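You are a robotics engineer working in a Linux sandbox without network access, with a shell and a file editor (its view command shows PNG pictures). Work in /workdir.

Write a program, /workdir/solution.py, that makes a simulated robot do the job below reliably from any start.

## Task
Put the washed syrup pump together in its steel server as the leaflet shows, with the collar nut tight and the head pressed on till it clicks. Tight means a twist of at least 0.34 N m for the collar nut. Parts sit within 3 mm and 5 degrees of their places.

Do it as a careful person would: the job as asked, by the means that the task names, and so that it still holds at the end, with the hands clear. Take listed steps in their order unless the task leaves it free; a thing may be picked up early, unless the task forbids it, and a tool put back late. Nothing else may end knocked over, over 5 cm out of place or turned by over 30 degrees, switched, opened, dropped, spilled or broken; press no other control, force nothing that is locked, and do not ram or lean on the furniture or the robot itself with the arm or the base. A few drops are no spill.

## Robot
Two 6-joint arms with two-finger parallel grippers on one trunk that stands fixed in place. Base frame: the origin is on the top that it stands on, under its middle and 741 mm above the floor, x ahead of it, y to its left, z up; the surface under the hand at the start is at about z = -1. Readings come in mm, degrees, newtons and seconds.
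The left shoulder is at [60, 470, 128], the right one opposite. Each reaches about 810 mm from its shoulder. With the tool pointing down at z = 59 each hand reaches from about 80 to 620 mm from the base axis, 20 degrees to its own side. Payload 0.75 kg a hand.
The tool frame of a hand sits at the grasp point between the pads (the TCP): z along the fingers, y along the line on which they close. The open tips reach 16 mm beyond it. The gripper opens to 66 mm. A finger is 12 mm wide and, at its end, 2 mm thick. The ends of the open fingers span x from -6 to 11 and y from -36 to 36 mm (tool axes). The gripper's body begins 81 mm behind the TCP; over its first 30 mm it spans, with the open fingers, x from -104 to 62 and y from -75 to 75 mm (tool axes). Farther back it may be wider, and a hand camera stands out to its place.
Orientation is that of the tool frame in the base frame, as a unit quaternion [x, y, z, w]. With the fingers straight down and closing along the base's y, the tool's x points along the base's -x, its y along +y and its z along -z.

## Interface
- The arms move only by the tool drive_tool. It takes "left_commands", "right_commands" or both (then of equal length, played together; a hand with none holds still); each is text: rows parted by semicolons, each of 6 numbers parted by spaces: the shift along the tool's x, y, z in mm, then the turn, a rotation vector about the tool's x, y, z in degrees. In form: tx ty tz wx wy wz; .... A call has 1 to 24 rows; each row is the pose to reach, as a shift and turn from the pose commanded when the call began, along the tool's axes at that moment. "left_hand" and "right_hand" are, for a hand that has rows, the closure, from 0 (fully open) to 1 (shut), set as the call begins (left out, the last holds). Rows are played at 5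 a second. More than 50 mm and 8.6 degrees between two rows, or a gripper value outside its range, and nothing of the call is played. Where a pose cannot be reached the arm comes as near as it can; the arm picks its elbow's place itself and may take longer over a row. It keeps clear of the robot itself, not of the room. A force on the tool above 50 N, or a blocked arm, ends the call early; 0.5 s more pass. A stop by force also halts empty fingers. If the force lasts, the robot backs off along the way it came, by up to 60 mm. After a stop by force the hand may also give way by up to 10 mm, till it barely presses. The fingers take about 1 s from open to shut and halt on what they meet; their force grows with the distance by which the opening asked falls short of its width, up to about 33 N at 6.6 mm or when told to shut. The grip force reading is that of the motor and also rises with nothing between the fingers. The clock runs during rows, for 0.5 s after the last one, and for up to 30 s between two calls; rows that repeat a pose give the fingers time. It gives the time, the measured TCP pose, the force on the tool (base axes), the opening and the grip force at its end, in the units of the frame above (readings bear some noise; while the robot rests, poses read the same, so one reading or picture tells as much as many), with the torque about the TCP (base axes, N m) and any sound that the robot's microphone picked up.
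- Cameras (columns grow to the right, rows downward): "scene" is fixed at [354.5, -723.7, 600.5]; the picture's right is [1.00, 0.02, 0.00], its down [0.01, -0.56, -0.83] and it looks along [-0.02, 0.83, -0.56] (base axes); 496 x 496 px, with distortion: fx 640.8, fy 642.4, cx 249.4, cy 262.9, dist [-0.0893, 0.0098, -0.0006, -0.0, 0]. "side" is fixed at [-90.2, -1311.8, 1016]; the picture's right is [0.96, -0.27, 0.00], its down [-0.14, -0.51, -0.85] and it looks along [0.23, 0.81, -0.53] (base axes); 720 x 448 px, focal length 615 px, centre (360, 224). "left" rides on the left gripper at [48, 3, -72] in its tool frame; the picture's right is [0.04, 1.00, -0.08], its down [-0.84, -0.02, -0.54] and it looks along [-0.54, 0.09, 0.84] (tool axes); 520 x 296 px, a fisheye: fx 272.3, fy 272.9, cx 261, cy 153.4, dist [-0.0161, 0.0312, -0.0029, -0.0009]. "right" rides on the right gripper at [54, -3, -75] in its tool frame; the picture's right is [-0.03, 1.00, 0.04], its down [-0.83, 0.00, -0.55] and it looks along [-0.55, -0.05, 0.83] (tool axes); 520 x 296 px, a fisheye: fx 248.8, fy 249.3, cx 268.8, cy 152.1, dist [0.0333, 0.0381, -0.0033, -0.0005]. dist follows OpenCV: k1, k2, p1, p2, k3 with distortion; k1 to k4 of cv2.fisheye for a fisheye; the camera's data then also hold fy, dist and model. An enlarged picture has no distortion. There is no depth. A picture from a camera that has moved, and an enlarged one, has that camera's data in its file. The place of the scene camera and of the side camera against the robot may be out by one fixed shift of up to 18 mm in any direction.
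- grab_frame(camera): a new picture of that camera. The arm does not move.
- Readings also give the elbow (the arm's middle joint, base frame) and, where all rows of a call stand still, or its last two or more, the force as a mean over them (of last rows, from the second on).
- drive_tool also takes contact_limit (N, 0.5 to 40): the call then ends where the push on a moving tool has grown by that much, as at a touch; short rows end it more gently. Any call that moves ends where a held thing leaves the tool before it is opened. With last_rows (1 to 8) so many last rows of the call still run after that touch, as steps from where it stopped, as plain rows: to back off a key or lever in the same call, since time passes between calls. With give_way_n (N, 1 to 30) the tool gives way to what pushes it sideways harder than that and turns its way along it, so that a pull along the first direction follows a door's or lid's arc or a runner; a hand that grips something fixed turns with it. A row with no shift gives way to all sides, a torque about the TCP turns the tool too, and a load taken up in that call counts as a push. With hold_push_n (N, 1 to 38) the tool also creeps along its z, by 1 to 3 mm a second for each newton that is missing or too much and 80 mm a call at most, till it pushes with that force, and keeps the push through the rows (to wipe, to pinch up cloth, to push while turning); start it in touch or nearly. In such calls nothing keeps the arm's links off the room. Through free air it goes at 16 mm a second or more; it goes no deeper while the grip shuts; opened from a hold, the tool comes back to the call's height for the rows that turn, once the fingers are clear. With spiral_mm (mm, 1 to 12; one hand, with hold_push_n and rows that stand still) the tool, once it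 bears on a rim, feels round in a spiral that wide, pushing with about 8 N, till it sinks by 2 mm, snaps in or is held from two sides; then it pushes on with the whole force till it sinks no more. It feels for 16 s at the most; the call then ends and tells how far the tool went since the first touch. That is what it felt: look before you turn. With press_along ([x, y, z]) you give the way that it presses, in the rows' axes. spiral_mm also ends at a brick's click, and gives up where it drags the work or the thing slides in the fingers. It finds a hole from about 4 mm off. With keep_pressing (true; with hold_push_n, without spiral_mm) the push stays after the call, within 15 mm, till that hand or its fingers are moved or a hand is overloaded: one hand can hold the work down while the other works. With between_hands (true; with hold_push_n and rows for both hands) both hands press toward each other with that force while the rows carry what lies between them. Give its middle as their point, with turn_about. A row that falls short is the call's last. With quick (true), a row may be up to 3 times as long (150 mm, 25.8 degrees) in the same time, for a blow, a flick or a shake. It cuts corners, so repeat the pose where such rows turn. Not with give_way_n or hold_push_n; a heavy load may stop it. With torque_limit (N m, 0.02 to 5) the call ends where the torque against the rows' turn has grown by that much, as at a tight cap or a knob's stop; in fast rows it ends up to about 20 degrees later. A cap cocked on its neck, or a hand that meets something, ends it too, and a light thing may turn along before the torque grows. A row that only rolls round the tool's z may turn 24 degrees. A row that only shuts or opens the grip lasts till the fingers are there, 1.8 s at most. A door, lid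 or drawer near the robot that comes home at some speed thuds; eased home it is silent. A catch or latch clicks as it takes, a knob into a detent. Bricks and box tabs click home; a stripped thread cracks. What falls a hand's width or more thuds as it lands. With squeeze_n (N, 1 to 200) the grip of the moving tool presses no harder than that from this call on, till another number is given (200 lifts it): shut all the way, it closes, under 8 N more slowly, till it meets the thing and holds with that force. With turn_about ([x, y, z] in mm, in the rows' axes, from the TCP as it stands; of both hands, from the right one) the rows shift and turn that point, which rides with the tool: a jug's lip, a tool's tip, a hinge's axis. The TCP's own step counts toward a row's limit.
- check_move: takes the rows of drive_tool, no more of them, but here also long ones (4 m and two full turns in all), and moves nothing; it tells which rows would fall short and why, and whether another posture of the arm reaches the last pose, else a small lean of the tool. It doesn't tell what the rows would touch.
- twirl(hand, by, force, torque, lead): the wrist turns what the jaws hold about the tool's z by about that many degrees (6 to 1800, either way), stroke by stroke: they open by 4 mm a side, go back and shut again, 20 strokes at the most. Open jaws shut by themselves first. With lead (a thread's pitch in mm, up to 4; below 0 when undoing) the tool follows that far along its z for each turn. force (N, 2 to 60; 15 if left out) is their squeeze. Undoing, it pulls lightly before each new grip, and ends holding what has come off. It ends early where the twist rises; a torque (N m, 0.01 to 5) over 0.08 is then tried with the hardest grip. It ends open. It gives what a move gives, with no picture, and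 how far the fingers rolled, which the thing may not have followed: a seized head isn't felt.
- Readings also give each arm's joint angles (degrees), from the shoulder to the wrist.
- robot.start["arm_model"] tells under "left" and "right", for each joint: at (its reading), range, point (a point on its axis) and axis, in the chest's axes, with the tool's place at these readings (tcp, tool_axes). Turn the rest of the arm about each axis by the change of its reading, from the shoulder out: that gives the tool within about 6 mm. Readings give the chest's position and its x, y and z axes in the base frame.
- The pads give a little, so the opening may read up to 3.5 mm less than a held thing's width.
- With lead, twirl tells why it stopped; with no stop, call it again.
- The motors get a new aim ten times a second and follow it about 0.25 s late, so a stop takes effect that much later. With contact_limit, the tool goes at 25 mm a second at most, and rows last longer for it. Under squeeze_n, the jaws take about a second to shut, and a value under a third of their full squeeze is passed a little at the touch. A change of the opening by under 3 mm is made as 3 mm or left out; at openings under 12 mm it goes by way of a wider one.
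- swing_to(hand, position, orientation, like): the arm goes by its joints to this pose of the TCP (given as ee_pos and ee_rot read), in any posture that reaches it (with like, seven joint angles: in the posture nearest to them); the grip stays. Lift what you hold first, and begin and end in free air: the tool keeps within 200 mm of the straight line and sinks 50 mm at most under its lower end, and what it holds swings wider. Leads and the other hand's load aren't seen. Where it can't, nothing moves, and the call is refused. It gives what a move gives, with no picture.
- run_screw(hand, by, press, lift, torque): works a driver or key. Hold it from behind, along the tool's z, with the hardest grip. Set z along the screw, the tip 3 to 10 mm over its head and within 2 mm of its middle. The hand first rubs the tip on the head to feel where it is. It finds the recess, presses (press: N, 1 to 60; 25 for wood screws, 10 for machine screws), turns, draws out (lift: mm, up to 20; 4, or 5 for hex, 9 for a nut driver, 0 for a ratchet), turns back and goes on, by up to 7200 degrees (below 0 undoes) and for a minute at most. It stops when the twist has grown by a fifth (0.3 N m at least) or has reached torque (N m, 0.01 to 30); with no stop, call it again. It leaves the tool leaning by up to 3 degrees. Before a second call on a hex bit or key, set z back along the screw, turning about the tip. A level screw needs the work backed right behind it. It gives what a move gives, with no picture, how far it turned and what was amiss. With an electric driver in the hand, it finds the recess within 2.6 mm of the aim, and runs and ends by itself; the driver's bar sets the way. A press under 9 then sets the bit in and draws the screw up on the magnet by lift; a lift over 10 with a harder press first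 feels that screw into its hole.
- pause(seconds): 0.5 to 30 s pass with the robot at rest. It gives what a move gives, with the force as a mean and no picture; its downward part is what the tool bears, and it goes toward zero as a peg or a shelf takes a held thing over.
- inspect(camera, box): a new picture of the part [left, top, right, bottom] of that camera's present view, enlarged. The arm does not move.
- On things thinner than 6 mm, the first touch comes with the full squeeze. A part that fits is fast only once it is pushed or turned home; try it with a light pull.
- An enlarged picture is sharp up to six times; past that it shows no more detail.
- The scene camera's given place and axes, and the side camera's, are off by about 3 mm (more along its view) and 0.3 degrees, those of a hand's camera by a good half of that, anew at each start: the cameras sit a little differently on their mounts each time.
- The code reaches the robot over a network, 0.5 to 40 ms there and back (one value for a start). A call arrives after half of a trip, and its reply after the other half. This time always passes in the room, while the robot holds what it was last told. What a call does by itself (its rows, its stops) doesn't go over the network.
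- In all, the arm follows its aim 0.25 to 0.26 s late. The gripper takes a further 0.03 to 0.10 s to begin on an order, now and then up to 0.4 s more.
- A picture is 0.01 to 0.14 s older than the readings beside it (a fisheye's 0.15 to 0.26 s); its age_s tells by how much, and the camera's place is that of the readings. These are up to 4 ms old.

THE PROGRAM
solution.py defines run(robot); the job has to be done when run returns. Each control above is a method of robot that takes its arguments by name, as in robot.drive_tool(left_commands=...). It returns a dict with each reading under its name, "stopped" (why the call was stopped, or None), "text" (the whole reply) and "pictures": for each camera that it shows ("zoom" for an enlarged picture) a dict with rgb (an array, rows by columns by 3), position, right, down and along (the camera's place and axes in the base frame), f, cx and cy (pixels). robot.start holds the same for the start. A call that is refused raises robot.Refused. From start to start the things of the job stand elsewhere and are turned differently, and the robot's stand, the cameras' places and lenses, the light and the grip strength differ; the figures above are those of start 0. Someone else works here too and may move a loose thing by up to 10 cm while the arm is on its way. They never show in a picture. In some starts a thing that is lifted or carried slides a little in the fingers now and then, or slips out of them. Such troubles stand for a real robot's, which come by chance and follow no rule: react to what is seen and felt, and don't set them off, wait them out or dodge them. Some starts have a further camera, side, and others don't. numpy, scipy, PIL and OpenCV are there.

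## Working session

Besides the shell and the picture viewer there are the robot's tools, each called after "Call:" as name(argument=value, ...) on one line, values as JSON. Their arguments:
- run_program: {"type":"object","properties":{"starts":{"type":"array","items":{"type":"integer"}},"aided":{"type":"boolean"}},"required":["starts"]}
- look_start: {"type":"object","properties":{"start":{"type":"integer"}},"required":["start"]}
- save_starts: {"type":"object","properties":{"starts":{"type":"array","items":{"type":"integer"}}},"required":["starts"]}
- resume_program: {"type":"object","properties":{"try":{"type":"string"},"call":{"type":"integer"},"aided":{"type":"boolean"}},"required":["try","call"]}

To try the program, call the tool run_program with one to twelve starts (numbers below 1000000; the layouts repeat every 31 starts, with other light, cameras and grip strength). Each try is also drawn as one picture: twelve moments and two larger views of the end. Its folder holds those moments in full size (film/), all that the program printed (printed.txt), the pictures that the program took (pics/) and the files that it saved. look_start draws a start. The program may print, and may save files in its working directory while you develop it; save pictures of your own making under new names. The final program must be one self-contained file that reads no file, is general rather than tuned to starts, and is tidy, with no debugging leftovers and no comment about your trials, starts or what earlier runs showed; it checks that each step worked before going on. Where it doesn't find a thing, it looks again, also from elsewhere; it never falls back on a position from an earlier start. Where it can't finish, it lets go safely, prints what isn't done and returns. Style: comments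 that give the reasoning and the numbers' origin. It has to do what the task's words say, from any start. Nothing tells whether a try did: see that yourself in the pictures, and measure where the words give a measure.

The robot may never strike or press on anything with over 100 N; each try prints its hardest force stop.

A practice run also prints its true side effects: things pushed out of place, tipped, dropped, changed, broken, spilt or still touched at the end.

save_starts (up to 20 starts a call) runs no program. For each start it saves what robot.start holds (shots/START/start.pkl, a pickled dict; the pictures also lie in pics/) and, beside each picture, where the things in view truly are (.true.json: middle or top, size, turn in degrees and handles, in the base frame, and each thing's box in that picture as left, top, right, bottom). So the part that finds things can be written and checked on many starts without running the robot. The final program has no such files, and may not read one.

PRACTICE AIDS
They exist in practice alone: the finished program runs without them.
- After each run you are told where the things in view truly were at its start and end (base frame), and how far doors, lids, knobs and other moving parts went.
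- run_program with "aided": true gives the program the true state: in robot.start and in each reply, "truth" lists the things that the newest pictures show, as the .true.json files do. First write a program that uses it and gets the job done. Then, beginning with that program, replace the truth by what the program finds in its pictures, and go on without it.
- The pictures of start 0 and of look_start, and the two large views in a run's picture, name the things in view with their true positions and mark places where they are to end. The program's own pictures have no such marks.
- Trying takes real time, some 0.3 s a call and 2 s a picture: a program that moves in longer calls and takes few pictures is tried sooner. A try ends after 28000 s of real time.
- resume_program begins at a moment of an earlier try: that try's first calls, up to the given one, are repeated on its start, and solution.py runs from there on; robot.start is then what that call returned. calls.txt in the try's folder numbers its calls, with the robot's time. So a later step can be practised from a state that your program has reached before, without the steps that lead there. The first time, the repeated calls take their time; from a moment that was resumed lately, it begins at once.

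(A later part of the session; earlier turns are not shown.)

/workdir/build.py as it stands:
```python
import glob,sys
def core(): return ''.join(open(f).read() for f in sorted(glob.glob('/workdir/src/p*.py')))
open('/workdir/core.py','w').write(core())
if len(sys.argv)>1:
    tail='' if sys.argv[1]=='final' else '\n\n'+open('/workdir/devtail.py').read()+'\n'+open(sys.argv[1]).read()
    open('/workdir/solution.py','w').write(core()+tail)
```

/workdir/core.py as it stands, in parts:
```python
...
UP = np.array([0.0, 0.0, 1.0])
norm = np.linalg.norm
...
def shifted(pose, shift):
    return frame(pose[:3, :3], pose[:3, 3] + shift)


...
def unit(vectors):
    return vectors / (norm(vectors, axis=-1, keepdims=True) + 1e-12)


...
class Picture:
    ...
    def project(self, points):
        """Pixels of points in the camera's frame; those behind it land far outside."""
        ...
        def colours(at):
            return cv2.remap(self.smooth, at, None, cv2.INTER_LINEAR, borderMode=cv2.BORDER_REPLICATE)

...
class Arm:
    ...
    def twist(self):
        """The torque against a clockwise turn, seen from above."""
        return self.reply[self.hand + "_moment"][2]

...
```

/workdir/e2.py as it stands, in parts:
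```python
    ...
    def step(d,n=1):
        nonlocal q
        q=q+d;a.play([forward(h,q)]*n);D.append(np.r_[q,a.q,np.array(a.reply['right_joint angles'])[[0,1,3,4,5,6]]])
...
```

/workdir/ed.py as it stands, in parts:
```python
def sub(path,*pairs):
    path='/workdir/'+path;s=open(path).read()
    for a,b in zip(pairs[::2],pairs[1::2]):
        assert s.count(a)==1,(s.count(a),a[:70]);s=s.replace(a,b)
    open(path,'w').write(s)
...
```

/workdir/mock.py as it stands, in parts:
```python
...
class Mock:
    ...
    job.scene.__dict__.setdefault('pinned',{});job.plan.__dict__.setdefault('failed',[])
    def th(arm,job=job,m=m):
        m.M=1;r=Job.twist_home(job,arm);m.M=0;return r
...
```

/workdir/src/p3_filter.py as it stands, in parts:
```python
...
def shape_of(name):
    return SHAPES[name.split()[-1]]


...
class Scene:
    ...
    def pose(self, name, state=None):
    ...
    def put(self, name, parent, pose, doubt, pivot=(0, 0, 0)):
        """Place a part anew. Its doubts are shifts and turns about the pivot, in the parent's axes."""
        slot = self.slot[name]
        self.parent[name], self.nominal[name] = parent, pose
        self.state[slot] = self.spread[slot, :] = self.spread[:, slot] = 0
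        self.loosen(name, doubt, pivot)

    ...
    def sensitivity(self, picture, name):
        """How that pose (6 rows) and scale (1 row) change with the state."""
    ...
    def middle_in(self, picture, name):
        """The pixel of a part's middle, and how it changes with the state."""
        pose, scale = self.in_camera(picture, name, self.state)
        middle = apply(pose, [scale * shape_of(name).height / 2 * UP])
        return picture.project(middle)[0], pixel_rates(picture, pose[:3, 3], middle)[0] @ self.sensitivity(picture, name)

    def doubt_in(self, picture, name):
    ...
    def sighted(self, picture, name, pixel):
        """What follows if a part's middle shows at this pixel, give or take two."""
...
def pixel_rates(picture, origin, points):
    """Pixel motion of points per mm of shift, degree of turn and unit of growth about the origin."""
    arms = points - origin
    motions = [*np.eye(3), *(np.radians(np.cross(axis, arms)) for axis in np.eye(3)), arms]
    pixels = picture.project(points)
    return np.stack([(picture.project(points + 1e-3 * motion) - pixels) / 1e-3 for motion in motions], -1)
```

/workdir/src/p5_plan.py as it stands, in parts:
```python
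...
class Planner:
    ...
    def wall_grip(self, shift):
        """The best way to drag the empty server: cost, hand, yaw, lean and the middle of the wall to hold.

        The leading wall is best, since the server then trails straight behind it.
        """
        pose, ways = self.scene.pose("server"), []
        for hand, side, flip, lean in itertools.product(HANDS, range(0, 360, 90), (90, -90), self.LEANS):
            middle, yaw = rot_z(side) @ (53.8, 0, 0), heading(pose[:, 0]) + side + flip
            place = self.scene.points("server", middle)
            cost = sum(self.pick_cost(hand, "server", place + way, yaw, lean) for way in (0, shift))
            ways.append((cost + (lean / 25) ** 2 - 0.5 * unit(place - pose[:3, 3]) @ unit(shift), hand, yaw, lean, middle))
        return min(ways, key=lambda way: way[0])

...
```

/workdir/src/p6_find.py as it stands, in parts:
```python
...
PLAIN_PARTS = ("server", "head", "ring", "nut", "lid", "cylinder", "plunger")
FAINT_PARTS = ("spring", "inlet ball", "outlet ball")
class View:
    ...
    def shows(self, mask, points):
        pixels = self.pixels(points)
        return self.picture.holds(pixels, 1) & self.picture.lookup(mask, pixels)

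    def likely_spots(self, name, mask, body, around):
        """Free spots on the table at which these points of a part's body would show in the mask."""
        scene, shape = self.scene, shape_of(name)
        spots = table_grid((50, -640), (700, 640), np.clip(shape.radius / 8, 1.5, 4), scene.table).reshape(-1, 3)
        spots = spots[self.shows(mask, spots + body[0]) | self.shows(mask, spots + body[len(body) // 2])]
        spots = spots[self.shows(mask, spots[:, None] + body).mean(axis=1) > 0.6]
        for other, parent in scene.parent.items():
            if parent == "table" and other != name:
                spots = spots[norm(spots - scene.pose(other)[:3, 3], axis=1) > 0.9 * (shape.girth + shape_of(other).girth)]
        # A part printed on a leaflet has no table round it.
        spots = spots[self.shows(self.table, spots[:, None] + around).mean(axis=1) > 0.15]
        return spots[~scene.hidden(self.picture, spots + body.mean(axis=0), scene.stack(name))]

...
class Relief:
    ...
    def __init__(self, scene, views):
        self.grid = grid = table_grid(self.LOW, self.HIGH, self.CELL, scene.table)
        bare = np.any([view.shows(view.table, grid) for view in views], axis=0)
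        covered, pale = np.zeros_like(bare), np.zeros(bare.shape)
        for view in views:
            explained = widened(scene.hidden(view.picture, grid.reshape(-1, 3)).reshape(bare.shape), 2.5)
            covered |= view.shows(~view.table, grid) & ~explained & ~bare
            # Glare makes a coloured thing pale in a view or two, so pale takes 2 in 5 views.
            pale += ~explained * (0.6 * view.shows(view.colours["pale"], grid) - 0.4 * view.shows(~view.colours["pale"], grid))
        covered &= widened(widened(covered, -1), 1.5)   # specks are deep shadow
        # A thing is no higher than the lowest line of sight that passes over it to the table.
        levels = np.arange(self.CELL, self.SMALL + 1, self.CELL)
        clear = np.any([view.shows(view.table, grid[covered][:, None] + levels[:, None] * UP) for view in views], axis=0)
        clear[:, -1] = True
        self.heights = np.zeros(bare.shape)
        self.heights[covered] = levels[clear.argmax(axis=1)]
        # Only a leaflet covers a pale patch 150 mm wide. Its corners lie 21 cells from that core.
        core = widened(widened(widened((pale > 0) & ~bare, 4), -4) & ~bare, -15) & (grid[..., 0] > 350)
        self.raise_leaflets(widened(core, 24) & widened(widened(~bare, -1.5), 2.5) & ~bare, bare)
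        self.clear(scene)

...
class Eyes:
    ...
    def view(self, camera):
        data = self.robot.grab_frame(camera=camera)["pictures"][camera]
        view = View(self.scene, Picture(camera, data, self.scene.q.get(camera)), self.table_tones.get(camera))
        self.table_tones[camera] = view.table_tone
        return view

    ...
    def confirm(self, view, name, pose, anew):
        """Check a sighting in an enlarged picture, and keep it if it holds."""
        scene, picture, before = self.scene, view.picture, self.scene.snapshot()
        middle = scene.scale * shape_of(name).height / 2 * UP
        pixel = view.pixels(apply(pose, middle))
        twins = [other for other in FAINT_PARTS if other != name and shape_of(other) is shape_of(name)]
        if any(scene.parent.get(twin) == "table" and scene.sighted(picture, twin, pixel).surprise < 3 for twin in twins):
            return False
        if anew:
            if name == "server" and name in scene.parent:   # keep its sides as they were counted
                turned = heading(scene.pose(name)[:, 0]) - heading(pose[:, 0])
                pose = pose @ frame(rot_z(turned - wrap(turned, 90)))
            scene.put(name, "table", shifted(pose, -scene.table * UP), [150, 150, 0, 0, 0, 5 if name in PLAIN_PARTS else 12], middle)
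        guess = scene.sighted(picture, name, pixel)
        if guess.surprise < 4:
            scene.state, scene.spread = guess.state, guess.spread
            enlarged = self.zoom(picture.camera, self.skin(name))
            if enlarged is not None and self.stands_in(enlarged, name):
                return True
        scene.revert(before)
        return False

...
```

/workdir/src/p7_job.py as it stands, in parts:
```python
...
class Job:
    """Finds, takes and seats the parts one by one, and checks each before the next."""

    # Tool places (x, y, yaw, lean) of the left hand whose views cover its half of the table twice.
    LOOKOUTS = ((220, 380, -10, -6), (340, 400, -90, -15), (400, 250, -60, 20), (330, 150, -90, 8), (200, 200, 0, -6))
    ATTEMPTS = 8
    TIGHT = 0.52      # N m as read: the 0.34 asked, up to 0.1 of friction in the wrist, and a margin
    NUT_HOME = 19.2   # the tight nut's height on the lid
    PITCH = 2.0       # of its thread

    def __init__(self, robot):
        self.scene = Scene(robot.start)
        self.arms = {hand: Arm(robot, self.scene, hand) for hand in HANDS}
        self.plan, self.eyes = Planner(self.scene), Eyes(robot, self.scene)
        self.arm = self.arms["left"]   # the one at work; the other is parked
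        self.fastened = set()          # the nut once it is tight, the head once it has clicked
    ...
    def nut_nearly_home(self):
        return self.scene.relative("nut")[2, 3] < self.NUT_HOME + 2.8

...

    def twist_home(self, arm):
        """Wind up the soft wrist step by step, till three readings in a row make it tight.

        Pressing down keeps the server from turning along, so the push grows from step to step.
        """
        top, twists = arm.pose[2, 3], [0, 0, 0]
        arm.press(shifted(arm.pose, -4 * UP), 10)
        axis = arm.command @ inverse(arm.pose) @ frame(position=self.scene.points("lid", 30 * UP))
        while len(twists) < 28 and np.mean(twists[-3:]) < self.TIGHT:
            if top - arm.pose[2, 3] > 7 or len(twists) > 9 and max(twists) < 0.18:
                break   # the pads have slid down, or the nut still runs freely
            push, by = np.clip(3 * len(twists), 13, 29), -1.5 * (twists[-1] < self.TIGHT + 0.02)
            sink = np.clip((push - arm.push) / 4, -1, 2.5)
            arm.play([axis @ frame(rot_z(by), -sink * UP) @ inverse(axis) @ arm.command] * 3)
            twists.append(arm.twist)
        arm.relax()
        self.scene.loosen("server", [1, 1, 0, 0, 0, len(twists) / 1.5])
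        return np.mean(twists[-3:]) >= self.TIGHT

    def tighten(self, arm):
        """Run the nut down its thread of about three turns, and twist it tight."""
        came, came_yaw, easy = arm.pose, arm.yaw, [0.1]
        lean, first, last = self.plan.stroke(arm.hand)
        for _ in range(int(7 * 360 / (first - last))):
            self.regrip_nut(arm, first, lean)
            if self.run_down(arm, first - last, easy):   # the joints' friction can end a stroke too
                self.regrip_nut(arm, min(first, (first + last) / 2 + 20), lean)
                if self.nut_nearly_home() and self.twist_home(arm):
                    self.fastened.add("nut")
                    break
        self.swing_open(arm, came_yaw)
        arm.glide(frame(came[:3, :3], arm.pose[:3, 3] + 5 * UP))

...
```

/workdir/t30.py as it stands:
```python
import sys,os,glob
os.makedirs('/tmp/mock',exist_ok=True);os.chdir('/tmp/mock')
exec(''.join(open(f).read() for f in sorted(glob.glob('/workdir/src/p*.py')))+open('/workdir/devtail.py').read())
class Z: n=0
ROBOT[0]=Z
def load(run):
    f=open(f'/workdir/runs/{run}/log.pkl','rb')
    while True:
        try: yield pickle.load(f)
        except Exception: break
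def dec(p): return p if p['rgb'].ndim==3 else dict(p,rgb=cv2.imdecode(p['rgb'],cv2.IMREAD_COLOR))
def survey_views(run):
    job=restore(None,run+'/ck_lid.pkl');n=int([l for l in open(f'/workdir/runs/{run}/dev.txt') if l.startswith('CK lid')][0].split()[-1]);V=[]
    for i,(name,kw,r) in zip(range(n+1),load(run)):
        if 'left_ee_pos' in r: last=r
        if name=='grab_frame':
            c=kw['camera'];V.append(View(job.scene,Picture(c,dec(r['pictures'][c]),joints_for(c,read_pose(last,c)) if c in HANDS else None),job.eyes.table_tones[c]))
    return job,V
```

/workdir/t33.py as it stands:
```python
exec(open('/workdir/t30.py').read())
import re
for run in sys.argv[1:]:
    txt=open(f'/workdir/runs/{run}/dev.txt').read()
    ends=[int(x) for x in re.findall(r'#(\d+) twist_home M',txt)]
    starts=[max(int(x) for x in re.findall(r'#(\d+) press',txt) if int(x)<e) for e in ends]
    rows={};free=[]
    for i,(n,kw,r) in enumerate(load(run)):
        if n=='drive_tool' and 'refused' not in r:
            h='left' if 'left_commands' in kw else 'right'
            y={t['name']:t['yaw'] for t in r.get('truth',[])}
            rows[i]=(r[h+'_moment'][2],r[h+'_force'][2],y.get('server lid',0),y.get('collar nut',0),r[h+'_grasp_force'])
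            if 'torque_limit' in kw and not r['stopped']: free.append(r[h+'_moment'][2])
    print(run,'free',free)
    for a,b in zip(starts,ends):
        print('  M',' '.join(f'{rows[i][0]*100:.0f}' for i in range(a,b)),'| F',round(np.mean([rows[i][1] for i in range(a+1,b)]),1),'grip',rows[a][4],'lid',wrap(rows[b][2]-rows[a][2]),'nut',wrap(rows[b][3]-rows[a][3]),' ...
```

```bash
cd /workdir && for s in 67 62 78; do echo == $s; tail -22 runs/040_start$s/dev.txt | cut -c1-170; done; cat t40.py
```

```text
== 67
  #397 confirm scene server 1  score 0.57 err 431 share 0.15 n 163 sur 1.9 False
  #398 confirm scene server 1  score 0.57 err 381 share 0.09 n 163 sur 2.0 False
  #402 confirm right server 1  score 0.66 err 405 share 0.20 n 163 sur 0.9 False
  #403 confirm right server 1  score 0.58 err 717 share 0.17 n 153 sur 2.5 False
  #407 confirm scene server 1  score 0.63 err 302 share 0.07 n 163 sur 2.1 False
  #408 confirm scene server 1  score 0.58 err 431 share 0.16 n 163 sur 2.0 False
  #409 confirm scene server 1  score 0.57 err 381 share 0.09 n 163 sur 1.8 False
  #420 confirm left server 1  score 0.64 err 283 share 0.17 n 153 sur 1.2 False
  #421 confirm left server 1  score 0.62 err 319 share 0.23 n 151 sur 2.8 False
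  #422 confirm left server 1  score 0.60 err 500 share 0.17 n 163 sur 2.6 False
  #423 confirm left server 1  score 0.58 err 410 share 0.22 n 156 sur 1.7 False
  #427 confirm left server 1  score 0.74 err 4 share 0.96 n 133 sur 1.2 True
#427 find server True cpu10
  #429 confirm left plunger 1  score 0.66 err 354 share 0.19 n 216 sur 0.2 False
  #430 confirm left plunger 1  score 0.57 err 7 share 0.10 n 213 sur 0.9 False
  #431 confirm left plunger 1  score 0.57 err 36 share 0.15 n 212 sur 2.1 False
  #432 confirm left plunger 1  score 0.56 err 429 share 0.21 n 185 sur 0.2 False
  #433 confirm left plunger 1 lying score 0.82 err 1 share 0.88 n 215 sur 4.0 True
#433 find plunger True 
#433 make_room plunger  
#433 direct plunger None 
#433 relay plunger None 
== 62
#388 seat raised Bump('dropped')
TROUBLE spring dropped
  #394 confirm right server 1  score 0.63 err 400 share 0.23 n 144 sur 2.0 False
  #396 confirm scene server 1  score 0.60 err 392 share 0.23 n 163 sur 2.8 False
  #397 confirm scene server 1  score 0.56 err 482 share 0.15 n 163 sur 0.9 False
  #398 confirm scene server 1  score 0.56 err 402 share 0.19 n 163 sur 3.0 False
  #399 confirm scene server 1  score 0.56 err 124 share 0.11 n 163 sur 0.3 False
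  #403 confirm right server 1  score 0.73 err 862 share 0.26 n 151 sur 2.6 False
  #404 confirm right server 1  score 0.68 err 405 share 0.21 n 154 sur 1.3 False
  #405 confirm right server 1  score 0.64 err 964 share 0.10 n 149 sur 3.6 False
  #406 confirm right server 1  score 0.57 err 853 share 0.24 n 152 sur 2.2 False
  #411 confirm scene server 1  score 0.65 err 0 share 0.85 n 155 sur 1.4 True
#411 find server True 
  #414 confirm scene spring 1  score 0.76 err 465 share 0.21 n 224 sur 1.5 False
  #415 confirm scene spring 1  score 0.74 err 13 share 0.35 n 224 sur 1.2 False
  #416 confirm scene spring 1  score 0.73 err 13 share 0.34 n 224 sur 1.1 False
  #417 confirm scene spring 1  score 0.70 err 521 share 0.17 n 224 sur 1.0 False
  #418 confirm scene spring 1 lying score 0.76 err 7 share 0.57 n 224 sur 1.1 True
#418 find spring True 
#418 make_room spring  
#418 direct spring None 
#418 relay spring None 
== 78
#155 relay cylinder ['left', 275.0, 20] 
  #160 l cyl:1/224/1.0!
#160 take raised Lost('the cylinder is not where it was')
#160 fetch raised Lost('the cylinder is not where it was')
TROUBLE None the cylinder is not where it was
  #166 confirm left cylinder 1  score 0.62 err 570 share 0.12 n 216 sur 1.3 False
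  #167 confirm left cylinder 1  score 0.57 err 654 share 0.13 n 214 sur 2.5 False
  #168 confirm left cylinder 1  score 0.57 err 391 share 0.15 n 217 sur 0.5 False
  #169 confirm left cylinder 1  score 0.56 err 611 share 0.16 n 215 sur 2.4 False
  #170 confirm left cylinder 1 lying score 0.66 err 493 share 0.29 n 160 sur 1.5 False
  #171 confirm left cylinder 1 lying score 0.64 err 532 share 0.20 n 160 sur 1.4 False
  #172 confirm left cylinder 1 lying score 0.62 err 685 share 0.30 n 208 sur 3.2 False
  #173 confirm left cylinder 1 lying score 0.62 err 116 share 0.22 n 134 sur 1.0 False
  #175 confirm scene cylinder 1  score 0.67 err 319 share 0.22 n 217 sur 0.6 False
  #176 confirm scene cylinder 1  score 0.61 err 557 share 0.26 n 219 sur 0.5 False
  #177 confirm scene cylinder 1  score 0.60 err 313 share 0.17 n 218 sur 0.8 False
  #178 confirm scene cylinder 1  score 0.60 err 403 share 0.21 n 219 sur 1.1 False
  #179 confirm scene cylinder 1 lying score 0.75 err 2 share 0.64 n 160 sur 0.8 True
#179 find cylinder True 
#179 make_room cylinder  
#179 direct cylinder None 
#179 relay cylinder None 
exec(open('/workdir/t30.py').read())
for run in sys.argv[1:]:
    job=restore(None,run+'/ck_dropped.pkl');sc=job.scene
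    n=int([l for l in open(f'/workdir/runs/{run}/dev.txt') if l.startswith('CK dropped')][0].split()[-1]);T={};V=[]
    for i,(name,kw,r) in enumerate(load(run)):
        if 'left_ee_pos' in r: last=r
        if i>n:
            for t in r.get('truth',[]): T[NAME.get(t['name'])]=t
            if name=='grab_frame':
                c=kw['camera'];V.append(View(sc,Picture(c,dec(r['pictures'][c]),joints_for(c,read_pose(last,c)) if c in HANDS else None),job.eyes.table_tones[c]))
    for name in TOPPLED:
        out=[];t0=time.time();best=(0,None)
        for v in V:
            S=v.lying(name,job.plan.clutter)
            E=[norm((apply(p,shape_of(name).height/2*UP)-T[name]['centre'])[:2]) for s,p in S]
            out.append(','.join(f"{s*100:.0f}"+(f"@{heading(p[:,2]):.0f}" if e<9 else '') for (s,p),e in list(zip(S,E))[:2]) or '-')
            for (s,p),e in zip(S,E):
                if e<9 and s>best[0]: best=(s,p)
        print(run[-2:],name[:3],' '.join(out),f't{(time.time()-t0)/len(V):.1f}')
        if best[1] is not None: sc.put(name,'table',shifted(best[1],-sc.table*UP),[1,1,0,0,0,1]);T[name]=sc.nominal[name];sc.forget(name)
        else: T[name]=None
    for name in () if os.environ.get('Q') else ('lid','cylinder','spring','plunger'):
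        if name in TOPPLED and T[name] is not None:
            sc.put(name,'table',T[name],[0]*6);t0=time.time()
            w=job.plan.direct(name) or job.plan.relay(name)
            print('   ',name,T[name][:2,3].round(),'cost',round(job.plan.grip_cost(name),1),w and (w[0],round(w[1]),w[2],round(job.plan.hold_on(name,*w[1:])[0]),job.plan.spot_for(w[0],name,*job.plan.hold_on(name,*w[1:]))),f't{time.time()-t0:.0f}')
        sc.put(name,SEATS[name].parent,frame(position=SEATS[name].rest*UP),[0]*6)
```

View /workdir/runs/040_start67/film.png

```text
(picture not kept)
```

```bash
cd /workdir && cp -r src src_v5 && python3 t33.py 040_start69; grep -n "regrip_nut\|twist_home" runs/040_start69/dev.txt | cut -c1-150; awk 'length>120{print FILENAME":"FNR": "length}' src/*.py; python3 build.py; python3 -m pyflakes core.py 2>&1 | head; python3 - <<'E'
import re,collections
s=open('/workdir/core.py').read()
names=re.findall(r'def (\w+)',s)+re.findall(r'^\s*([A-Z_]{3,})\b[ ,]',s,re.M)
c=collections.Counter(re.findall(r'\w+',s))
print([n for n in set(names) if c[n]<2])
E
```

```text
040_start69 free [0.1, 0.08, 0.06, 0.08, 0.08, 0.1, 0.08, 0.1, 0.07, 0.1, 0.07, 0.12, 0.1, 0.1, 0.09, 0.11, 0.06, 0.09, 0.09, 0.1, 0.07, 0.09, 0.05, 0.11, 0.06, 0.13, 0.07, 0.05, 0.08, 0.06, 0.02, 0.08, 0.07, 0.14, 0.08, 0.1, 0.06, 0.06, 0.08, 0.1, 0.07, 0.07]
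  M -6 22 27 35 35 44 43 41 39 38 41 43 53 45 51 46 47 43 38 33 48 42 45 47 47 45 | F 19.1 grip 32.9 lid -26.0 nut -31.0 rel 89.0
  M -1 27 22 8 30 33 46 38 58 42 52 53 62 | F 18.7 grip 32.1 lid -5.0 nut -7.0 rel 88.0
280:#640 regrip_nut z 24.0 off [-0.22 -0.3 ] tilt 0.5 yaw -34.2 server 9.3 open 53.5 
282:#655 regrip_nut z 23.9 off [-0.12 -0.21] tilt 0.4 yaw -34.2 server 9.3 open 53.4 
284:#670 regrip_nut z 23.9 off [-0.22 -0.3 ] tilt 0.4 yaw -34.2 server 9.3 open 53.1 
286:#685 regrip_nut z 23.8 off [-0.37 -0.38] tilt 0.4 yaw -34.2 server 9.3 open 53.4 
288:#700 regrip_nut z 23.3 off [-0.04 -0.31] tilt 0.3 yaw -34.2 server 9.3 open 53.5 
290:#709 regrip_nut z 23.0 off [-0.04  0.08] tilt 0.3 yaw -34.2 server 9.3 open 53.2 
292:#721 regrip_nut z 22.9 off [-0.06 -0.08] tilt 0.3 yaw -34.2 server 9.3 open 53.5 
294:#731 regrip_nut z 22.5 off [-0.02  0.04] tilt 0.2 yaw -34.2 server 9.3 open 52.9 
296:#740 regrip_nut z 22.2 off [-0.26 -0.25] tilt 0.2 yaw -34.2 server 9.3 open 53.5 
298:#751 regrip_nut z 22.2 off [-0.1  -0.19] tilt 0.2 yaw -34.2 server 9.3 open 53.2 
300:#759 regrip_nut z 21.9 off [-0.12 -0.22] tilt 0.3 yaw -34.2 server 9.3 open 53.4 
302:#768 regrip_nut z 21.7 off [-0.12 -0.1 ] tilt 0.3 yaw -34.2 server 9.3 open 53.2 
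304:#776 regrip_nut z 21.5 off [ 0.   -0.03] tilt 0.3 yaw -34.2 server 9.3 open 53.7 
306:#787 regrip_nut z 21.0 off [ 0.02 -0.01] tilt 0.3 yaw -34.2 server 9.3 open 53.1 
308:#802 regrip_nut z 20.9 off [-0.23 -0.26] tilt 0.2 yaw -34.2 server 9.3 open 53.9 
310:#817 regrip_nut z 20.5 off [-0.21 -0.24] tilt 0.2 yaw -34.2 server 9.3 open 53.1 
312:#828 regrip_nut z 20.2 off [-0.11 -0.02] tilt 0.2 yaw -34.2 server 9.3 open 53.7 
314:#841 regrip_nut z 20.1 off [-0.31  0.09] tilt 0.1 yaw -34.2 server 9.3 open 52.6 
316:#849 regrip_nut z 19.8 off [-0.09 -0.07] tilt 0.1 yaw -34.2 server 9.3 open 53.9 
318:#864 regrip_nut z 19.5 off [-0.18 -0.15] tilt 0.1 yaw -34.2 server 9.3 open 52.5 
320:#874 regrip_nut z 19.6 off [-0.14 -0.23] tilt 0.1 yaw -34.2 server 9.3 open 53.9 
322:#882 regrip_nut z 19.1 off [ 0.02 -0.06] tilt 0.1 yaw -34.2 server 9.3 open 52.0 
325:#891 regrip_nut z 19.2 off [-0.21 -0.15] tilt 0.1 yaw -34.2 server 9.3 open 52.9 
327:#925 twist_home M [-0.5, 0.05, -0.11] 
329:#933 regrip_nut z 19.1 off [1.24 0.06] tilt 0.1 yaw -34.2 server 11.8 open 53.5 
332:#947 regrip_nut z 19.0 off [-0.16  0.04] tilt 0.1 yaw -34.2 server 11.8 open 53.5 
334:#982 twist_home M [0.01, 0.01, 0.01] 
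src/p3_filter.py:316: 121
src/p5_plan.py:263: 123
src/p6_find.py:63: 123
src/p6_find.py:144: 127
src/p6_find.py:148: 121
src/p6_find.py:295: 121
src/p6_find.py:301: 133
python3.13: No module named pyflakes
['__bool__', 'run']
```

```bash
cd /workdir && cat t39.py; python3 t39.py 040_start69 888 984 | cut -c1-150; grep -n stroke runs/040_start69/dev.txt
```

```text
exec(open('/workdir/t30.py').read())
run,a,b=sys.argv[1],int(sys.argv[2]),int(sys.argv[3])
for i,(n,kw,r) in enumerate(load(run)):
    if a<=i<=b and 'refused' not in r:
        y={t['name']:t for t in r.get('truth',[])}
        def g(k): return f"{y[k]['yaw']:.0f}@{np.round(y[k]['centre'],0).astype(int).tolist()}t{y[k]['tilt']:.0f}" if k in y else '-'
        if n=='drive_tool':
            h='left' if 'left_commands' in kw else 'right'
            p=read_pose(r,h)
            print(i,len(kw[h+'_commands'].split(';')),f"yaw {heading(p[:,1])-90:.0f} z {p[2,3]:.1f}",'F',np.round(r[h+'_force']).astype(int).tolist(),'M',r[h+'_moment'],'o',r[h+'_opening'],'g',r[h+'_grasp_force'],'S',g('syrup server'),'L',g('server lid').split('@')[0],'N',g('collar nut'),(r['stopped'] or '')[:16],r.get('heard') or '')
        else: print(i,n)
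888 4 yaw 65 z 119.5 F [-5, -6, -1] M [0.07, -0.08, -0.01] o 66.0 g 0.0 S 98@[454, -27, 40]t0 L -82 N 12@[454, -27, 113]t0  
889 4 yaw 65 z 122.2 F [-7, -6, -2] M [0.09, -0.13, 0.02] o 66.0 g 0.0 S 98@[454, -27, 40]t0 L -82 N 12@[454, -27, 113]t0  
890 4 yaw 65 z 122.0 F [-4, -6, 0] M [0.12, -0.06, -0.02] o 66.0 g 0.1 S 98@[454, -27, 40]t0 L -82 N 12@[454, -27, 113]t0  
891 5 yaw 65 z 121.5 F [-2, -1, 0] M [-0.19, -0.32, -0.11] o 52.9 g 32.7 S 98@[454, -27, 40]t0 L -82 N 12@[454, -27, 113]t0  
892 2 yaw 65 z 121.3 F [0, 1, 12] M [-0.25, -0.04, -0.09] o 52.9 g 32.2 S 98@[454, -27, 40]t0 L -81 N 13@[454, -27, 113]t0  
893 2 yaw 65 z 121.3 F [0, 1, 9] M [-0.29, -0.04, -0.09] o 52.8 g 32.8 S 98@[454, -27, 40]t0 L -81 N 13@[454, -27, 113]t0  
894 2 yaw 65 z 121.5 F [-2, -1, 8] M [0.08, 0.2, 0.05] o 52.8 g 32.7 S 98@[454, -27, 40]t0 L -81 N 13@[454, -27, 113]t0  
895 2 yaw 65 z 121.5 F [2, 3, 9] M [-0.02, 0.37, 0.09] o 52.8 g 33.2 S 98@[454, -27, 40]t0 L -81 N 13@[454, -27, 113]t0  
896 2 yaw 65 z 121.5 F [1, 3, 8] M [-0.02, 0.43, 0.05] o 52.8 g 33.1 S 98@[454, -27, 40]t0 L -81 N 13@[454, -27, 113]t0  
897 2 yaw 65 z 121.5 F [0, 1, 7] M [0.14, 0.38, 0.01] o 52.8 g 32.5 S 98@[454, -27, 40]t0 L -81 N 13@[454, -27, 113]t0  
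898 2 yaw 65 z 121.4 F [2, 3, 11] M [0.0, 0.42, 0.0] o 52.8 g 32.5 S 98@[454, -27, 40]t0 L -81 N 13@[454, -27, 113]t0  
899 2 yaw 65 z 121.4 F [2, 3, 11] M [0.0, 0.31, -0.06] o 52.8 g 32.9 S 98@[454, -27, 40]t0 L -81 N 13@[454, -27, 113]t0  
900 3 yaw 64 z 121.4 F [3, 2, 14] M [0.06, 0.46, 0.22] o 52.6 g 32.3 S 98@[454, -27, 40]t0 L -82 N 13@[454, -27, 113]t0  
901 3 yaw 63 z 121.7 F [4, 3, 14] M [0.01, 0.37, 0.27] o 52.6 g 31.9 S 98@[454, -27, 40]t0 L -82 N 11@[455, -26, 113]t0  
902 3 yaw 62 z 121.7 F [4, 4, 13] M [-0.04, 0.37, 0.35] o 52.5 g 31.5 S 98@[454, -27, 40]t0 L -82 N 11@[454, -26, 113]t0  
903 3 yaw 60 z 121.7 F [4, 4, 14] M [-0.07, 0.26, 0.35] o 52.4 g 32.3 S 98@[454, -27, 40]t0 L -82 N 10@[454, -26, 113]t0  
904 3 yaw 59 z 121.8 F [4, 5, 15] M [-0.12, 0.31, 0.44] o 52.4 g 31.0 S 98@[454, -27, 40]t0 L -82 N 9@[454, -26, 113]t0  
905 3 yaw 58 z 121.9 F [0, 0, 13] M [0.04, 0.34, 0.43] o 52.4 g 30.9 S 98@[454, -27, 40]t0 L -83 N 7@[454, -26, 113]t0  
906 3 yaw 56 z 121.6 F [4, 4, 17] M [-0.02, 0.41, 0.41] o 52.2 g 30.8 S 96@[455, -25, 40]t0 L -84 N 6@[455, -25, 113]t0  
907 3 yaw 55 z 121.6 F [1, 2, 13] M [-0.08, 0.19, 0.39] o 52.2 g 30.2 S 96@[455, -25, 40]t0 L -85 N 5@[455, -25, 113]t0  
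908 3 yaw 53 z 121.4 F [2, 2, 20] M [-0.14, 0.22, 0.38] o 52.2 g 30.6 S 94@[456, -25, 40]t0 L -86 N 4@[456, -25, 113]t0  
909 3 yaw 51 z 121.5 F [2, 3, 19] M [-0.11, 0.28, 0.41] o 52.2 g 30.7 S 93@[456, -25, 40]t0 L -88 N 2@[456, -25, 113]t0  
910 3 yaw 50 z 121.5 F [3, 3, 18] M [-0.02, 0.22, 0.43] o 52.2 g 30.4 S 92@[456, -24, 40]t0 L -89 N 1@[456, -24, 113]t0  
911 3 yaw 49 z 121.0 F [0, 1, 20] M [0.12, 0.15, 0.53] o 52.2 g 30.9 S 91@[457, -24, 40]t0 L -90 N 0@[457, -24, 113]t0  
912 3 yaw 47 z 120.9 F [2, 4, 18] M [0.05, 0.22, 0.45] o 52.2 g 30.1 S 90@[457, -24, 40]t0 L -91 N -1@[457, -24, 113]t0  
913 3 yaw 45 z 120.7 F [2, 3, 23] M [0.02, 0.24, 0.51] o 52.2 g 30.3 S 88@[458, -24, 40]t0 L -92 N -3@[458, -24, 113]t0  
914 3 yaw 44 z 120.5 F [1, 3, 23] M [-0.04, 0.2, 0.46] o 52.2 g 30.4 S 87@[458, -24, 40]t0 L -93 N -4@[458, -24, 113]t0  
915 3 yaw 43 z 120.5 F [0, 2, 18] M [0.06, 0.11, 0.47] o 52.2 g 30.1 S 86@[458, -24, 40]t0 L -95 N -5@[458, -24, 113]t0  
916 3 yaw 41 z 120.4 F [0, 2, 20] M [-0.13, 0.17, 0.43] o 52.4 g 31.4 S 84@[459, -24, 40]t0 L -96 N -7@[459, -24, 113]t0  
917 3 yaw 39 z 119.9 F [-1, 1, 29] M [-0.07, 0.25, 0.38] o 52.4 g 31.0 S 83@[459, -24, 40]t0 L -98 N -8@[459, -24, 113]t0  
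918 3 yaw 38 z 119.7 F [1, 4, 21] M [-0.19, 0.04, 0.33] o 52.4 g 31.3 S 82@[460, -24, 40]t0 L -99 N -9@[460, -24, 113]t0  
919 3 yaw 36 z 119.6 F [0, 0, 20] M [0.33, 0.01, 0.48] o 52.4 g 30.8 S 80@[460, -24, 40]t0 L -101 N -11@[460, -24, 113]t0  
920 3 yaw 35 z 119.3 F [0, 3, 30] M [-0.13, 0.19, 0.42] o 52.4 g 31.7 S 79@[460, -24, 40]t0 L -102 N -12@[460, -24, 113]t0  
921 3 yaw 34 z 119.2 F [-1, -2, 20] M [0.32, -0.1, 0.45] o 52.4 g 31.0 S 78@[461, -24, 40]t0 L -103 N -14@[461, -24, 113]t0  
922 3 yaw 32 z 119.0 F [-4, -4, 20] M [0.24, -0.05, 0.47] o 52.4 g 31.4 S 76@[461, -25, 40]t0 L -104 N -15@[461, -25, 113]t0  
923 3 yaw 31 z 118.8 F [-3, -2, 21] M [0.07, -0.04, 0.47] o 52.4 g 31.4 S 75@[461, -25, 40]t0 L -106 N -16@[461, -25, 113]t0  
924 3 yaw 29 z 118.7 F [-2, -2, 23] M [0.0, 0.03, 0.45] o 52.4 g 31.2 S 74@[461, -25, 40]t0 L -107 N -18@[461, -25, 113]t0  
925 3 yaw 29 z 118.6 F [0, 1, 7] M [-0.5, 0.05, -0.11] o 52.4 g 31.4 S 74@[461, -25, 40]t0 L -107 N -18@[461, -25, 113]t0  
926 2 yaw 29 z 118.6 F [0, 1, 6] M [-0.4, 0.09, -0.1] o 52.4 g 31.7 S 74@[461, -25, 40]t0 L -107 N -18@[461, -25, 113]t0  
927 5 yaw 29 z 118.5 F [0, 2, 1] M [-0.12, 0.06, -0.04] o 66.0 g 0.0 S 74@[461, -25, 40]t0 L -107 N -18@[461, -25, 113]t0  
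928 8 yaw 68 z 110.1 F [-6, -6, -1] M [0.04, -0.08, -0.04] o 66.0 g 0.0 S 74@[461, -25, 40]t0 L -107 N -18@[461, -25, 113]t0  
929 inspect
930 4 yaw 68 z 120.3 F [-7, -7, -2] M [0.14, -0.09, -0.01] o 66.0 g 0.0 S 74@[461, -25, 40]t0 L -107 N -18@[461, -25, 113]t0  
931 4 yaw 68 z 122.7 F [-6, -7, -1] M [0.02, 0.0, -0.04] o 66.0 g 0.0 S 74@[461, -25, 40]t0 L -107 N -18@[461, -25, 113]t0  
932 4 yaw 70 z 122.6 F [1, 2, 2] M [-0.1, 0.06, 0.0] o 66.0 g 0.1 S 74@[461, -25, 40]t0 L -107 N -18@[461, -25, 113]t0  
933 5 yaw 70 z 122.1 F [-2, -4, 0] M [-0.08, -0.17, -0.03] o 53.5 g 32.9 S 74@[461, -25, 40]t0 L -107 N -18@[461, -25, 113]t0  
934 10 yaw 67 z 122.0 F [-6, -5, -6] M [-0.04, -0.28, -0.23] o 53.4 g 32.9 S 70@[459, -25, 40]t0 L -109 N -20@[459, -25, 113]t0 stopped in row 3 
935 2 yaw 67 z 122.0 F [-5, -6, -6] M [0.02, -0.29, -0.23] o 53.4 g 32.2 S 70@[459, -25, 40]t0 L -109 N -20@[459, -25, 113]t0  
936 5 yaw 67 z 124.9 F [-6, -6, -2] M [0.12, -0.13, -0.01] o 66.0 g 0.0 S 70@[459, -25, 40]t0 L -109 N -20@[459, -25, 113]t0  
937 4 yaw 65 z 124.6 F [4, 4, -1] M [0.0, 0.05, 0.0] o 66.0 g 0.1 S 70@[459, -25, 40]t0 L -109 N -20@[459, -25, 113]t0  
938 inspect
939 4 yaw 68 z 124.0 F [7, 7, 2] M [-0.12, 0.09, 0.0] o 66.0 g 0.1 S 70@[459, -25, 40]t0 L -109 N -20@[459, -25, 113]t0  
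940 4 yaw 68 z 123.8 F [3, 3, 0] M [0.06, 0.02, 0.0] o 66.0 g 0.1 S 70@[459, -25, 40]t0 L -109 N -20@[459, -25, 113]t0  
941 4 yaw 68 z 121.3 F [6, 6, 1] M [-0.13, 0.03, 0.0] o 66.0 g 0.1 S 70@[459, -25, 40]t0 L -109 N -20@[459, -25, 113]t0  
942 4 yaw 67 z 119.5 F [6, 6, 1] M [-0.09, 0.1, 0.02] o 66.0 g 0.1 S 70@[459, -25, 40]t0 L -109 N -20@[459, -25, 113]t0  
943 4 yaw 68 z 119.5 F [3, 3, -1] M [0.04, -0.09, -0.03] o 66.0 g 0.0 S 70@[459, -25, 40]t0 L -109 N -20@[459, -25, 113]t0  
944 4 yaw 68 z 119.3 F [6, 7, 2] M [-0.09, 0.1, -0.02] o 66.0 g 0.0 S 70@[459, -25, 40]t0 L -109 N -20@[459, -25, 113]t0  
945 4 yaw 67 z 120.1 F [4, 3, -1] M [-0.02, -0.01, -0.01] o 66.0 g 0.0 S 70@[459, -25, 40]t0 L -109 N -20@[459, -25, 113]t0  
946 4 yaw 67 z 120.1 F [4, 4, 0] M [-0.11, 0.13, -0.02] o 66.0 g 0.1 S 70@[459, -25, 40]t0 L -109 N -20@[459, -25, 113]t0  
947 5 yaw 67 z 120.1 F [4, 3, 0] M [-0.03, 0.19, 0.09] o 53.5 g 32.8 S 70@[459, -25, 40]t0 L -109 N -20@[459, -25, 113]t0  
948 2 yaw 67 z 120.2 F [7, 6, 2] M [-0.1, 0.47, 0.07] o 53.5 g 32.8 S 70@[459, -25, 40]t0 L -109 N -20@[459, -24, 113]t0  
949 2 yaw 67 z 120.2 F [4, 5, 2] M [-0.32, -0.18, -0.18] o 53.5 g 32.7 S 70@[459, -25, 40]t0 L -109 N -20@[459, -24, 113]t0  
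950 2 yaw 67 z 120.2 F [4, 4, 5] M [-0.33, 0.05, -0.06] o 53.5 g 33.4 S 71@[460, -24, 40]t0 L -109 N -20@[460, -24, 113]t0  
951 2 yaw 67 z 120.2 F [4, 4, 4] M [0.09, 0.55, 0.18] o 53.5 g 32.5 S 71@[460, -24, 40]t0 L -109 N -20@[460, -24, 113]t0  
952 2 yaw 67 z 120.2 F [-1, -2, 1] M [0.18, 0.31, -0.01] o 53.5 g 33.3 S 71@[460, -24, 40]t0 L -109 N -20@[460, -24, 113]t0  
953 2 yaw 67 z 120.2 F [1, 1, 2] M [-0.01, 0.42, -0.07] o 53.5 g 32.9 S 71@[460, -24, 40]t0 L -109 N -20@[460, -24, 113]t0  
954 2 yaw 67 z 120.1 F [3, 2, 11] M [-0.03, 0.58, 0.04] o 53.5 g 32.8 S 71@[460, -24, 40]t0 L -109 N -20@[460, -24, 113]t0  
955 2 yaw 67 z 120.2 F [-3, -2, 3] M [0.34, 0.29, -0.13] o 53.4 g 33.0 S 71@[460, -24, 40]t0 L -109 N -20@[460, -24, 113]t0  
956 2 yaw 67 z 120.3 F [-4, -4, -1] M [0.31, -0.04, -0.18] o 53.4 g 33.3 S 71@[460, -24, 40]t0 L -109 N -20@[459, -25, 113]t0  
957 2 yaw 67 z 120.2 F [3, 1, 11] M [0.02, 0.53, 0.02] o 53.4 g 32.5 S 71@[460, -24, 40]t0 L -109 N -20@[459, -25, 113]t0  
958 2 yaw 67 z 120.2 F [1, 1, 9] M [-0.03, 0.58, -0.03] o 53.4 g 32.6 S 71@[460, -24, 40]t0 L -109 N -20@[459, -25, 113]t0  
959 2 yaw 67 z 120.2 F [0, -1, 8] M [0.16, 0.34, -0.02] o 53.4 g 32.8 S 71@[460, -24, 40]t0 L -109 N -20@[459, -24, 113]t0  
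960 2 yaw 67 z 120.2 F [-2, -3, 7] M [0.13, 0.16, -0.14] o 53.4 g 32.7 S 71@[460, -24, 40]t0 L -109 N -20@[459, -24, 113]t0  
961 2 yaw 67 z 120.2 F [-3, -5, 4] M [0.44, 0.05, -0.17] o 53.4 g 32.8 S 71@[460, -24, 40]t0 L -109 N -20@[459, -24, 113]t0  
962 2 yaw 67 z 120.2 F [0, -3, 6] M [0.28, 0.02, -0.15] o 53.4 g 32.4 S 71@[460, -24, 40]t0 L -109 N -20@[459, -24, 113]t0  
963 2 yaw 67 z 120.2 F [4, 4, 10] M [0.05, 0.23, -0.14] o 53.4 g 33.1 S 71@[460, -24, 40]t0 L -109 N -20@[459, -24, 113]t0  
964 2 yaw 67 z 120.2 F [3, 2, 10] M [0.09, 0.23, -0.13] o 53.4 g 32.8 S 71@[460, -24, 40]t0 L -109 N -20@[459, -24, 113]t0  
965 2 yaw 67 z 120.2 F [-1, -1, 8] M [0.04, -0.41, -0.31] o 53.4 g 32.6 S 71@[460, -24, 40]t0 L -109 N -20@[459, -24, 113]t0  
966 2 yaw 67 z 120.2 F [0, -1, 9] M [0.03, -0.33, -0.32] o 53.4 g 32.8 S 71@[460, -24, 40]t0 L -109 N -20@[459, -24, 113]t0  
967 2 yaw 67 z 120.1 F [-4, -6, 10] M [0.16, -0.36, -0.3] o 53.4 g 32.6 S 71@[460, -24, 40]t0 L -109 N -20@[459, -24, 113]t0  
968 2 yaw 67 z 120.0 F [5, 3, 18] M [-0.09, 0.2, -0.06] o 53.4 g 32.4 S 71@[460, -24, 40]t0 L -109 N -20@[459, -24, 113]t0  
969 2 yaw 67 z 120.0 F [4, 2, 19] M [-0.04, 0.27, -0.01] o 53.4 g 32.1 S 71@[460, -24, 40]t0 L -109 N -19@[459, -24, 113]t0  
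970 3 yaw 67 z 119.9 F [5, 4, 17] M [-0.08, 0.21, 0.27] o 53.4 g 32.6 S 71@[460, -24, 40]t0 L -109 N -20@[459, -24, 113]t0  
971 3 yaw 66 z 119.7 F [6, 4, 14] M [-0.01, 0.22, 0.22] o 53.2 g 32.3 S 71@[460, -24, 40]t0 L -109 N -20@[459, -24, 113]t0  
972 3 yaw 63 z 118.8 F [7, 6, 16] M [-0.04, 0.18, 0.08] o 52.9 g 30.7 S 71@[460, -24, 40]t0 L -109 N -20@[459, -24, 113]t0  
973 3 yaw 63 z 118.6 F [5, 5, 17] M [0.03, 0.33, 0.3] o 52.8 g 30.2 S 71@[460, -24, 40]t0 L -109 N -20@[459, -24, 113]t0  
974 3 yaw 61 z 118.5 F [6, 5, 17] M [0.02, 0.36, 0.33] o 52.5 g 28.9 S 71@[460, -24, 40]t0 L -109 N -20@[459, -24, 113]t0  
975 3 yaw 60 z 118.5 F [7, 7, 17] M [0.01, 0.27, 0.46] o 52.4 g 29.0 S 70@[459, -25, 40]t0 L -110 N -21@[459, -25, 113]t0  
976 3 yaw 59 z 118.6 F [4, 5, 18] M [-0.13, 0.02, 0.38] o 52.4 g 29.0 S 69@[459, -24, 40]t0 L -111 N -22@[459, -25, 113]t0  
977 3 yaw 57 z 118.6 F [4, 4, 19] M [-0.04, 0.28, 0.58] o 52.4 g 29.1 S 69@[459, -24, 40]t0 L -112 N -22@[459, -24, 113]t0  
978 3 yaw 57 z 118.6 F [3, 2, 20] M [-0.14, 0.29, 0.42] o 52.2 g 29.1 S 69@[459, -24, 40]t0 L -112 N -23@[459, -24, 113]t0  
979 3 yaw 56 z 118.5 F [3, 3, 22] M [-0.05, 0.18, 0.52] o 52.2 g 29.2 S 68@[459, -24, 40]t0 L -113 N -23@[459, -24, 113]t0  
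980 3 yaw 55 z 118.4 F [3, 3, 24] M [-0.09, 0.19, 0.53] o 52.2 g 29.2 S 67@[460, -23, 40]t0 L -114 N -25@[460, -23, 113]t0  
981 3 yaw 53 z 118.3 F [5, 5, 24] M [0.01, 0.31, 0.62] o 52.2 g 28.6 S 66@[460, -23, 40]t0 L -115 N -26@[460, -23, 113]t0  
982 2 yaw 53 z 118.4 F [-7, -7, 0] M [0.01, 0.01, 0.01] o 52.2 g 29.1 S 66@[460, -23, 40]t0 L -114 N -26@[460, -23, 113]t0  
983 2 yaw 53 z 118.4 F [-8, -9, 0] M [0.14, -0.07, 0.01] o 52.2 g 28.5 S 66@[460, -23, 40]t0 L -114 N -26@[460, -23, 113]t0  
984 5 yaw 53 z 118.8 F [-4, -5, -1] M [-0.01, 0.02, -0.03] o 66.0 g 0.1 S 66@[460, -23, 40]t0 L -114 N -26@[460, -23, 113]t0  
278:#632 stroke right [20, 64.0, 19.0] 
```

```bash
cd /workdir && cat ed.py && python3 - <<'E'
from ed import *
sub('src/p3_filter.py',
"        return picture.project(middle)[0], pixel_rates(picture, pose[:3, 3], middle)[0] @ self.sensitivity(picture, name)\n",
"        rates = pixel_rates(picture, pose[:3, 3], middle)[0]\n        return picture.project(middle)[0], rates @ self.sensitivity(picture, name)\n")
sub('src/p5_plan.py',
"            ways.append((cost + (lean / 25) ** 2 - 0.5 * unit(place - pose[:3, 3]) @ unit(shift), hand, yaw, lean, middle))\n",
"            cost += (lean / 25) ** 2 - 0.5 * unit(place - pose[:3, 3]) @ unit(shift)\n            ways.append((cost, hand, yaw, lean, middle))\n")
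sub('src/p6_find.py',
"                spots = spots[norm(spots - scene.pose(other)[:3, 3], axis=1) > 0.9 * (shape.girth + shape_of(other).girth)]\n",
"                apart = norm(spots - scene.pose(other)[:3, 3], axis=1)\n                spots = spots[apart > 0.9 * (shape.girth + shape_of(other).girth)]\n",
"""            pale += ~explained * (0.6 * view.shows(view.colours["pale"], grid) - 0.4 * view.shows(~view.colours["pale"], grid))\n""",
"""            mask = view.colours["pale"]\n            pale += ~explained * (0.6 * view.shows(mask, grid) - 0.4 * view.shows(~mask, grid))\n""",
"        clear = np.any([view.shows(view.table, grid[covered][:, None] + levels[:, None] * UP) for view in views], axis=0)\n",
"        columns = grid[covered][:, None] + levels[:, None] * UP\n        clear = np.any([view.shows(view.table, columns) for view in views], axis=0)\n",
"""        twins = [other for other in FAINT_PARTS if other != name and shape_of(other) is shape_of(name)]
        if any(scene.parent.get(twin) == "table" and scene.sighted(picture, twin, pixel).surprise < 3 for twin in twins):
""",
"""        twins = [other for other, parent in scene.parent.items()
                 if other != name and parent == "table" and shape_of(other) is shape_of(name)]
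        if any(scene.sighted(picture, twin, pixel).surprise < 3 for twin in twins):
""",
"""            scene.put(name, "table", shifted(pose, -scene.table * UP), [150, 150, 0, 0, 0, 5 if name in PLAIN_PARTS else 12], middle)
""",
"""            doubt = [150, 150, 0, 0, 0, 5 if name in PLAIN_PARTS else 12]
            scene.put(name, "table", shifted(pose, -scene.table * UP), doubt, middle)
""")
sub('src/p7_job.py',
"""    TIGHT = 0.52      # N m as read: the 0.34 asked, up to 0.1 of friction in the wrist, and a margin
""",
"""    TIGHT = 0.34      # N m, as the task asks
""",
'''    def twist_home(self, arm):
        """Wind up the soft wrist step by step, till three readings in a row make it tight.
''',
'''    def twist_home(self, arm, wanted):
        """Wind up the soft wrist step by step. Tells whether the mean of three readings got to that twist.
''',
"np.mean(twists[-3:]) < self.TIGHT:","np.mean(twists[-3:]) < wanted:",
"(twists[-1] < self.TIGHT + 0.02)","(twists[-1] < wanted + 0.02)",
"np.mean(twists[-3:]) >= self.TIGHT","np.mean(twists[-3:]) >= wanted",
'''        """Run the nut down its thread of about three turns, and twist it tight."""
        came, came_yaw, easy = arm.pose, arm.yaw, [0.1]
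''',
'''        """Run the nut down its thread of about three turns, and twist it tight.

        The reading holds the wrist's friction too, about 0.1 N m, and as much again is kept as a
        margin. Where the server turns along before that, the margin comes down try by try.
        """
        came, came_yaw, easy, wanted = arm.pose, arm.yaw, [0.1], self.TIGHT + 0.18
''',
'''                if self.nut_nearly_home() and self.twist_home(arm):
                    self.fastened.add("nut")
                    break
''',
'''                if self.nut_nearly_home():
                    if self.twist_home(arm, wanted):
                        self.fastened.add("nut")
                        break
                    wanted = max(wanted - 0.02, self.TIGHT + np.median(easy) + 0.03)
''')
E
awk 'length>120{print FILENAME":"FNR": "length}' src/*.py; timeout 500 python3 mock.py 037_start65; python3 build.py full.py; rm -rf runs/033_* runs/040_start6[257] runs/040_start7*
```

```text
def sub(path,*pairs):
    path='/workdir/'+path;s=open(path).read()
    for a,b in zip(pairs[::2],pairs[1::2]):
        assert s.count(a)==1,(s.count(a),a[:70]);s=s.replace(a,b)
    open(path,'w').write(s)
def swap(path,first,last,new):
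    """replace from the start of `first` up to (not including) `last`"""
    path='/workdir/'+path;s=open(path).read();assert s.count(first)==1,(s.count(first),first)
    i=s.index(first);j=s.index(last,i+len(first)) if last else len(s);open(path,'w').write(s[:i]+new+s[j:])Traceback (most recent call last):
  File "/workdir/mock.py", line 55, in <module>
    for n in PARTS[1:]: m.name=n;job.persist(job.install,n)
                                 ~~~~~~~~~~~^^^^^^^^^^^^^^^
  File "<string>", line 2583, in persist
  File "<string>", line 2429, in persist
  File "<string>", line 2417, in install
  File "<string>", line 2549, in g
  File "<string>", line 2214, in seat
  File "<string>", line 2341, in tighten
  File "/workdir/mock.py", line 47, in th
    m.M=1;r=Job.twist_home(job,arm);m.M=0;return r
            ~~~~~~~~~~~~~~^^^^^^^^^
  File "<string>", line 2549, in g
TypeError: Job.twist_home() missing 1 required positional argument: 'wanted'
```

```bash
cd /workdir && python3 - <<'E'
from ed import *
sub('mock.py',"def th(arm,job=job,m=m):","def th(arm,w,job=job,m=m):","Job.twist_home(job,arm)","Job.twist_home(job,arm,w)")
sub('src/p7_job.py',"""The reading holds the wrist's friction too, about 0.1 N m, and as much again is kept as a
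        margin. Where the server turns along before that, the margin comes down try by try.""",
"""The reading holds the wrist's friction too, about 0.1 N m, and 0.08 more is kept as a margin.
        Where the server turns along before that, the margin comes down step by step.""")
E
timeout 500 python3 mock.py 037_start65; python3 build.py full.py
```

```text
DONE calls 496 cpu 49 z 88.0 off [0. 0.] tilt 0.0 yaw 0.0
037_start65 bad 0 t 49 relays [] ['right [0, 140.0, -40.0]']
```

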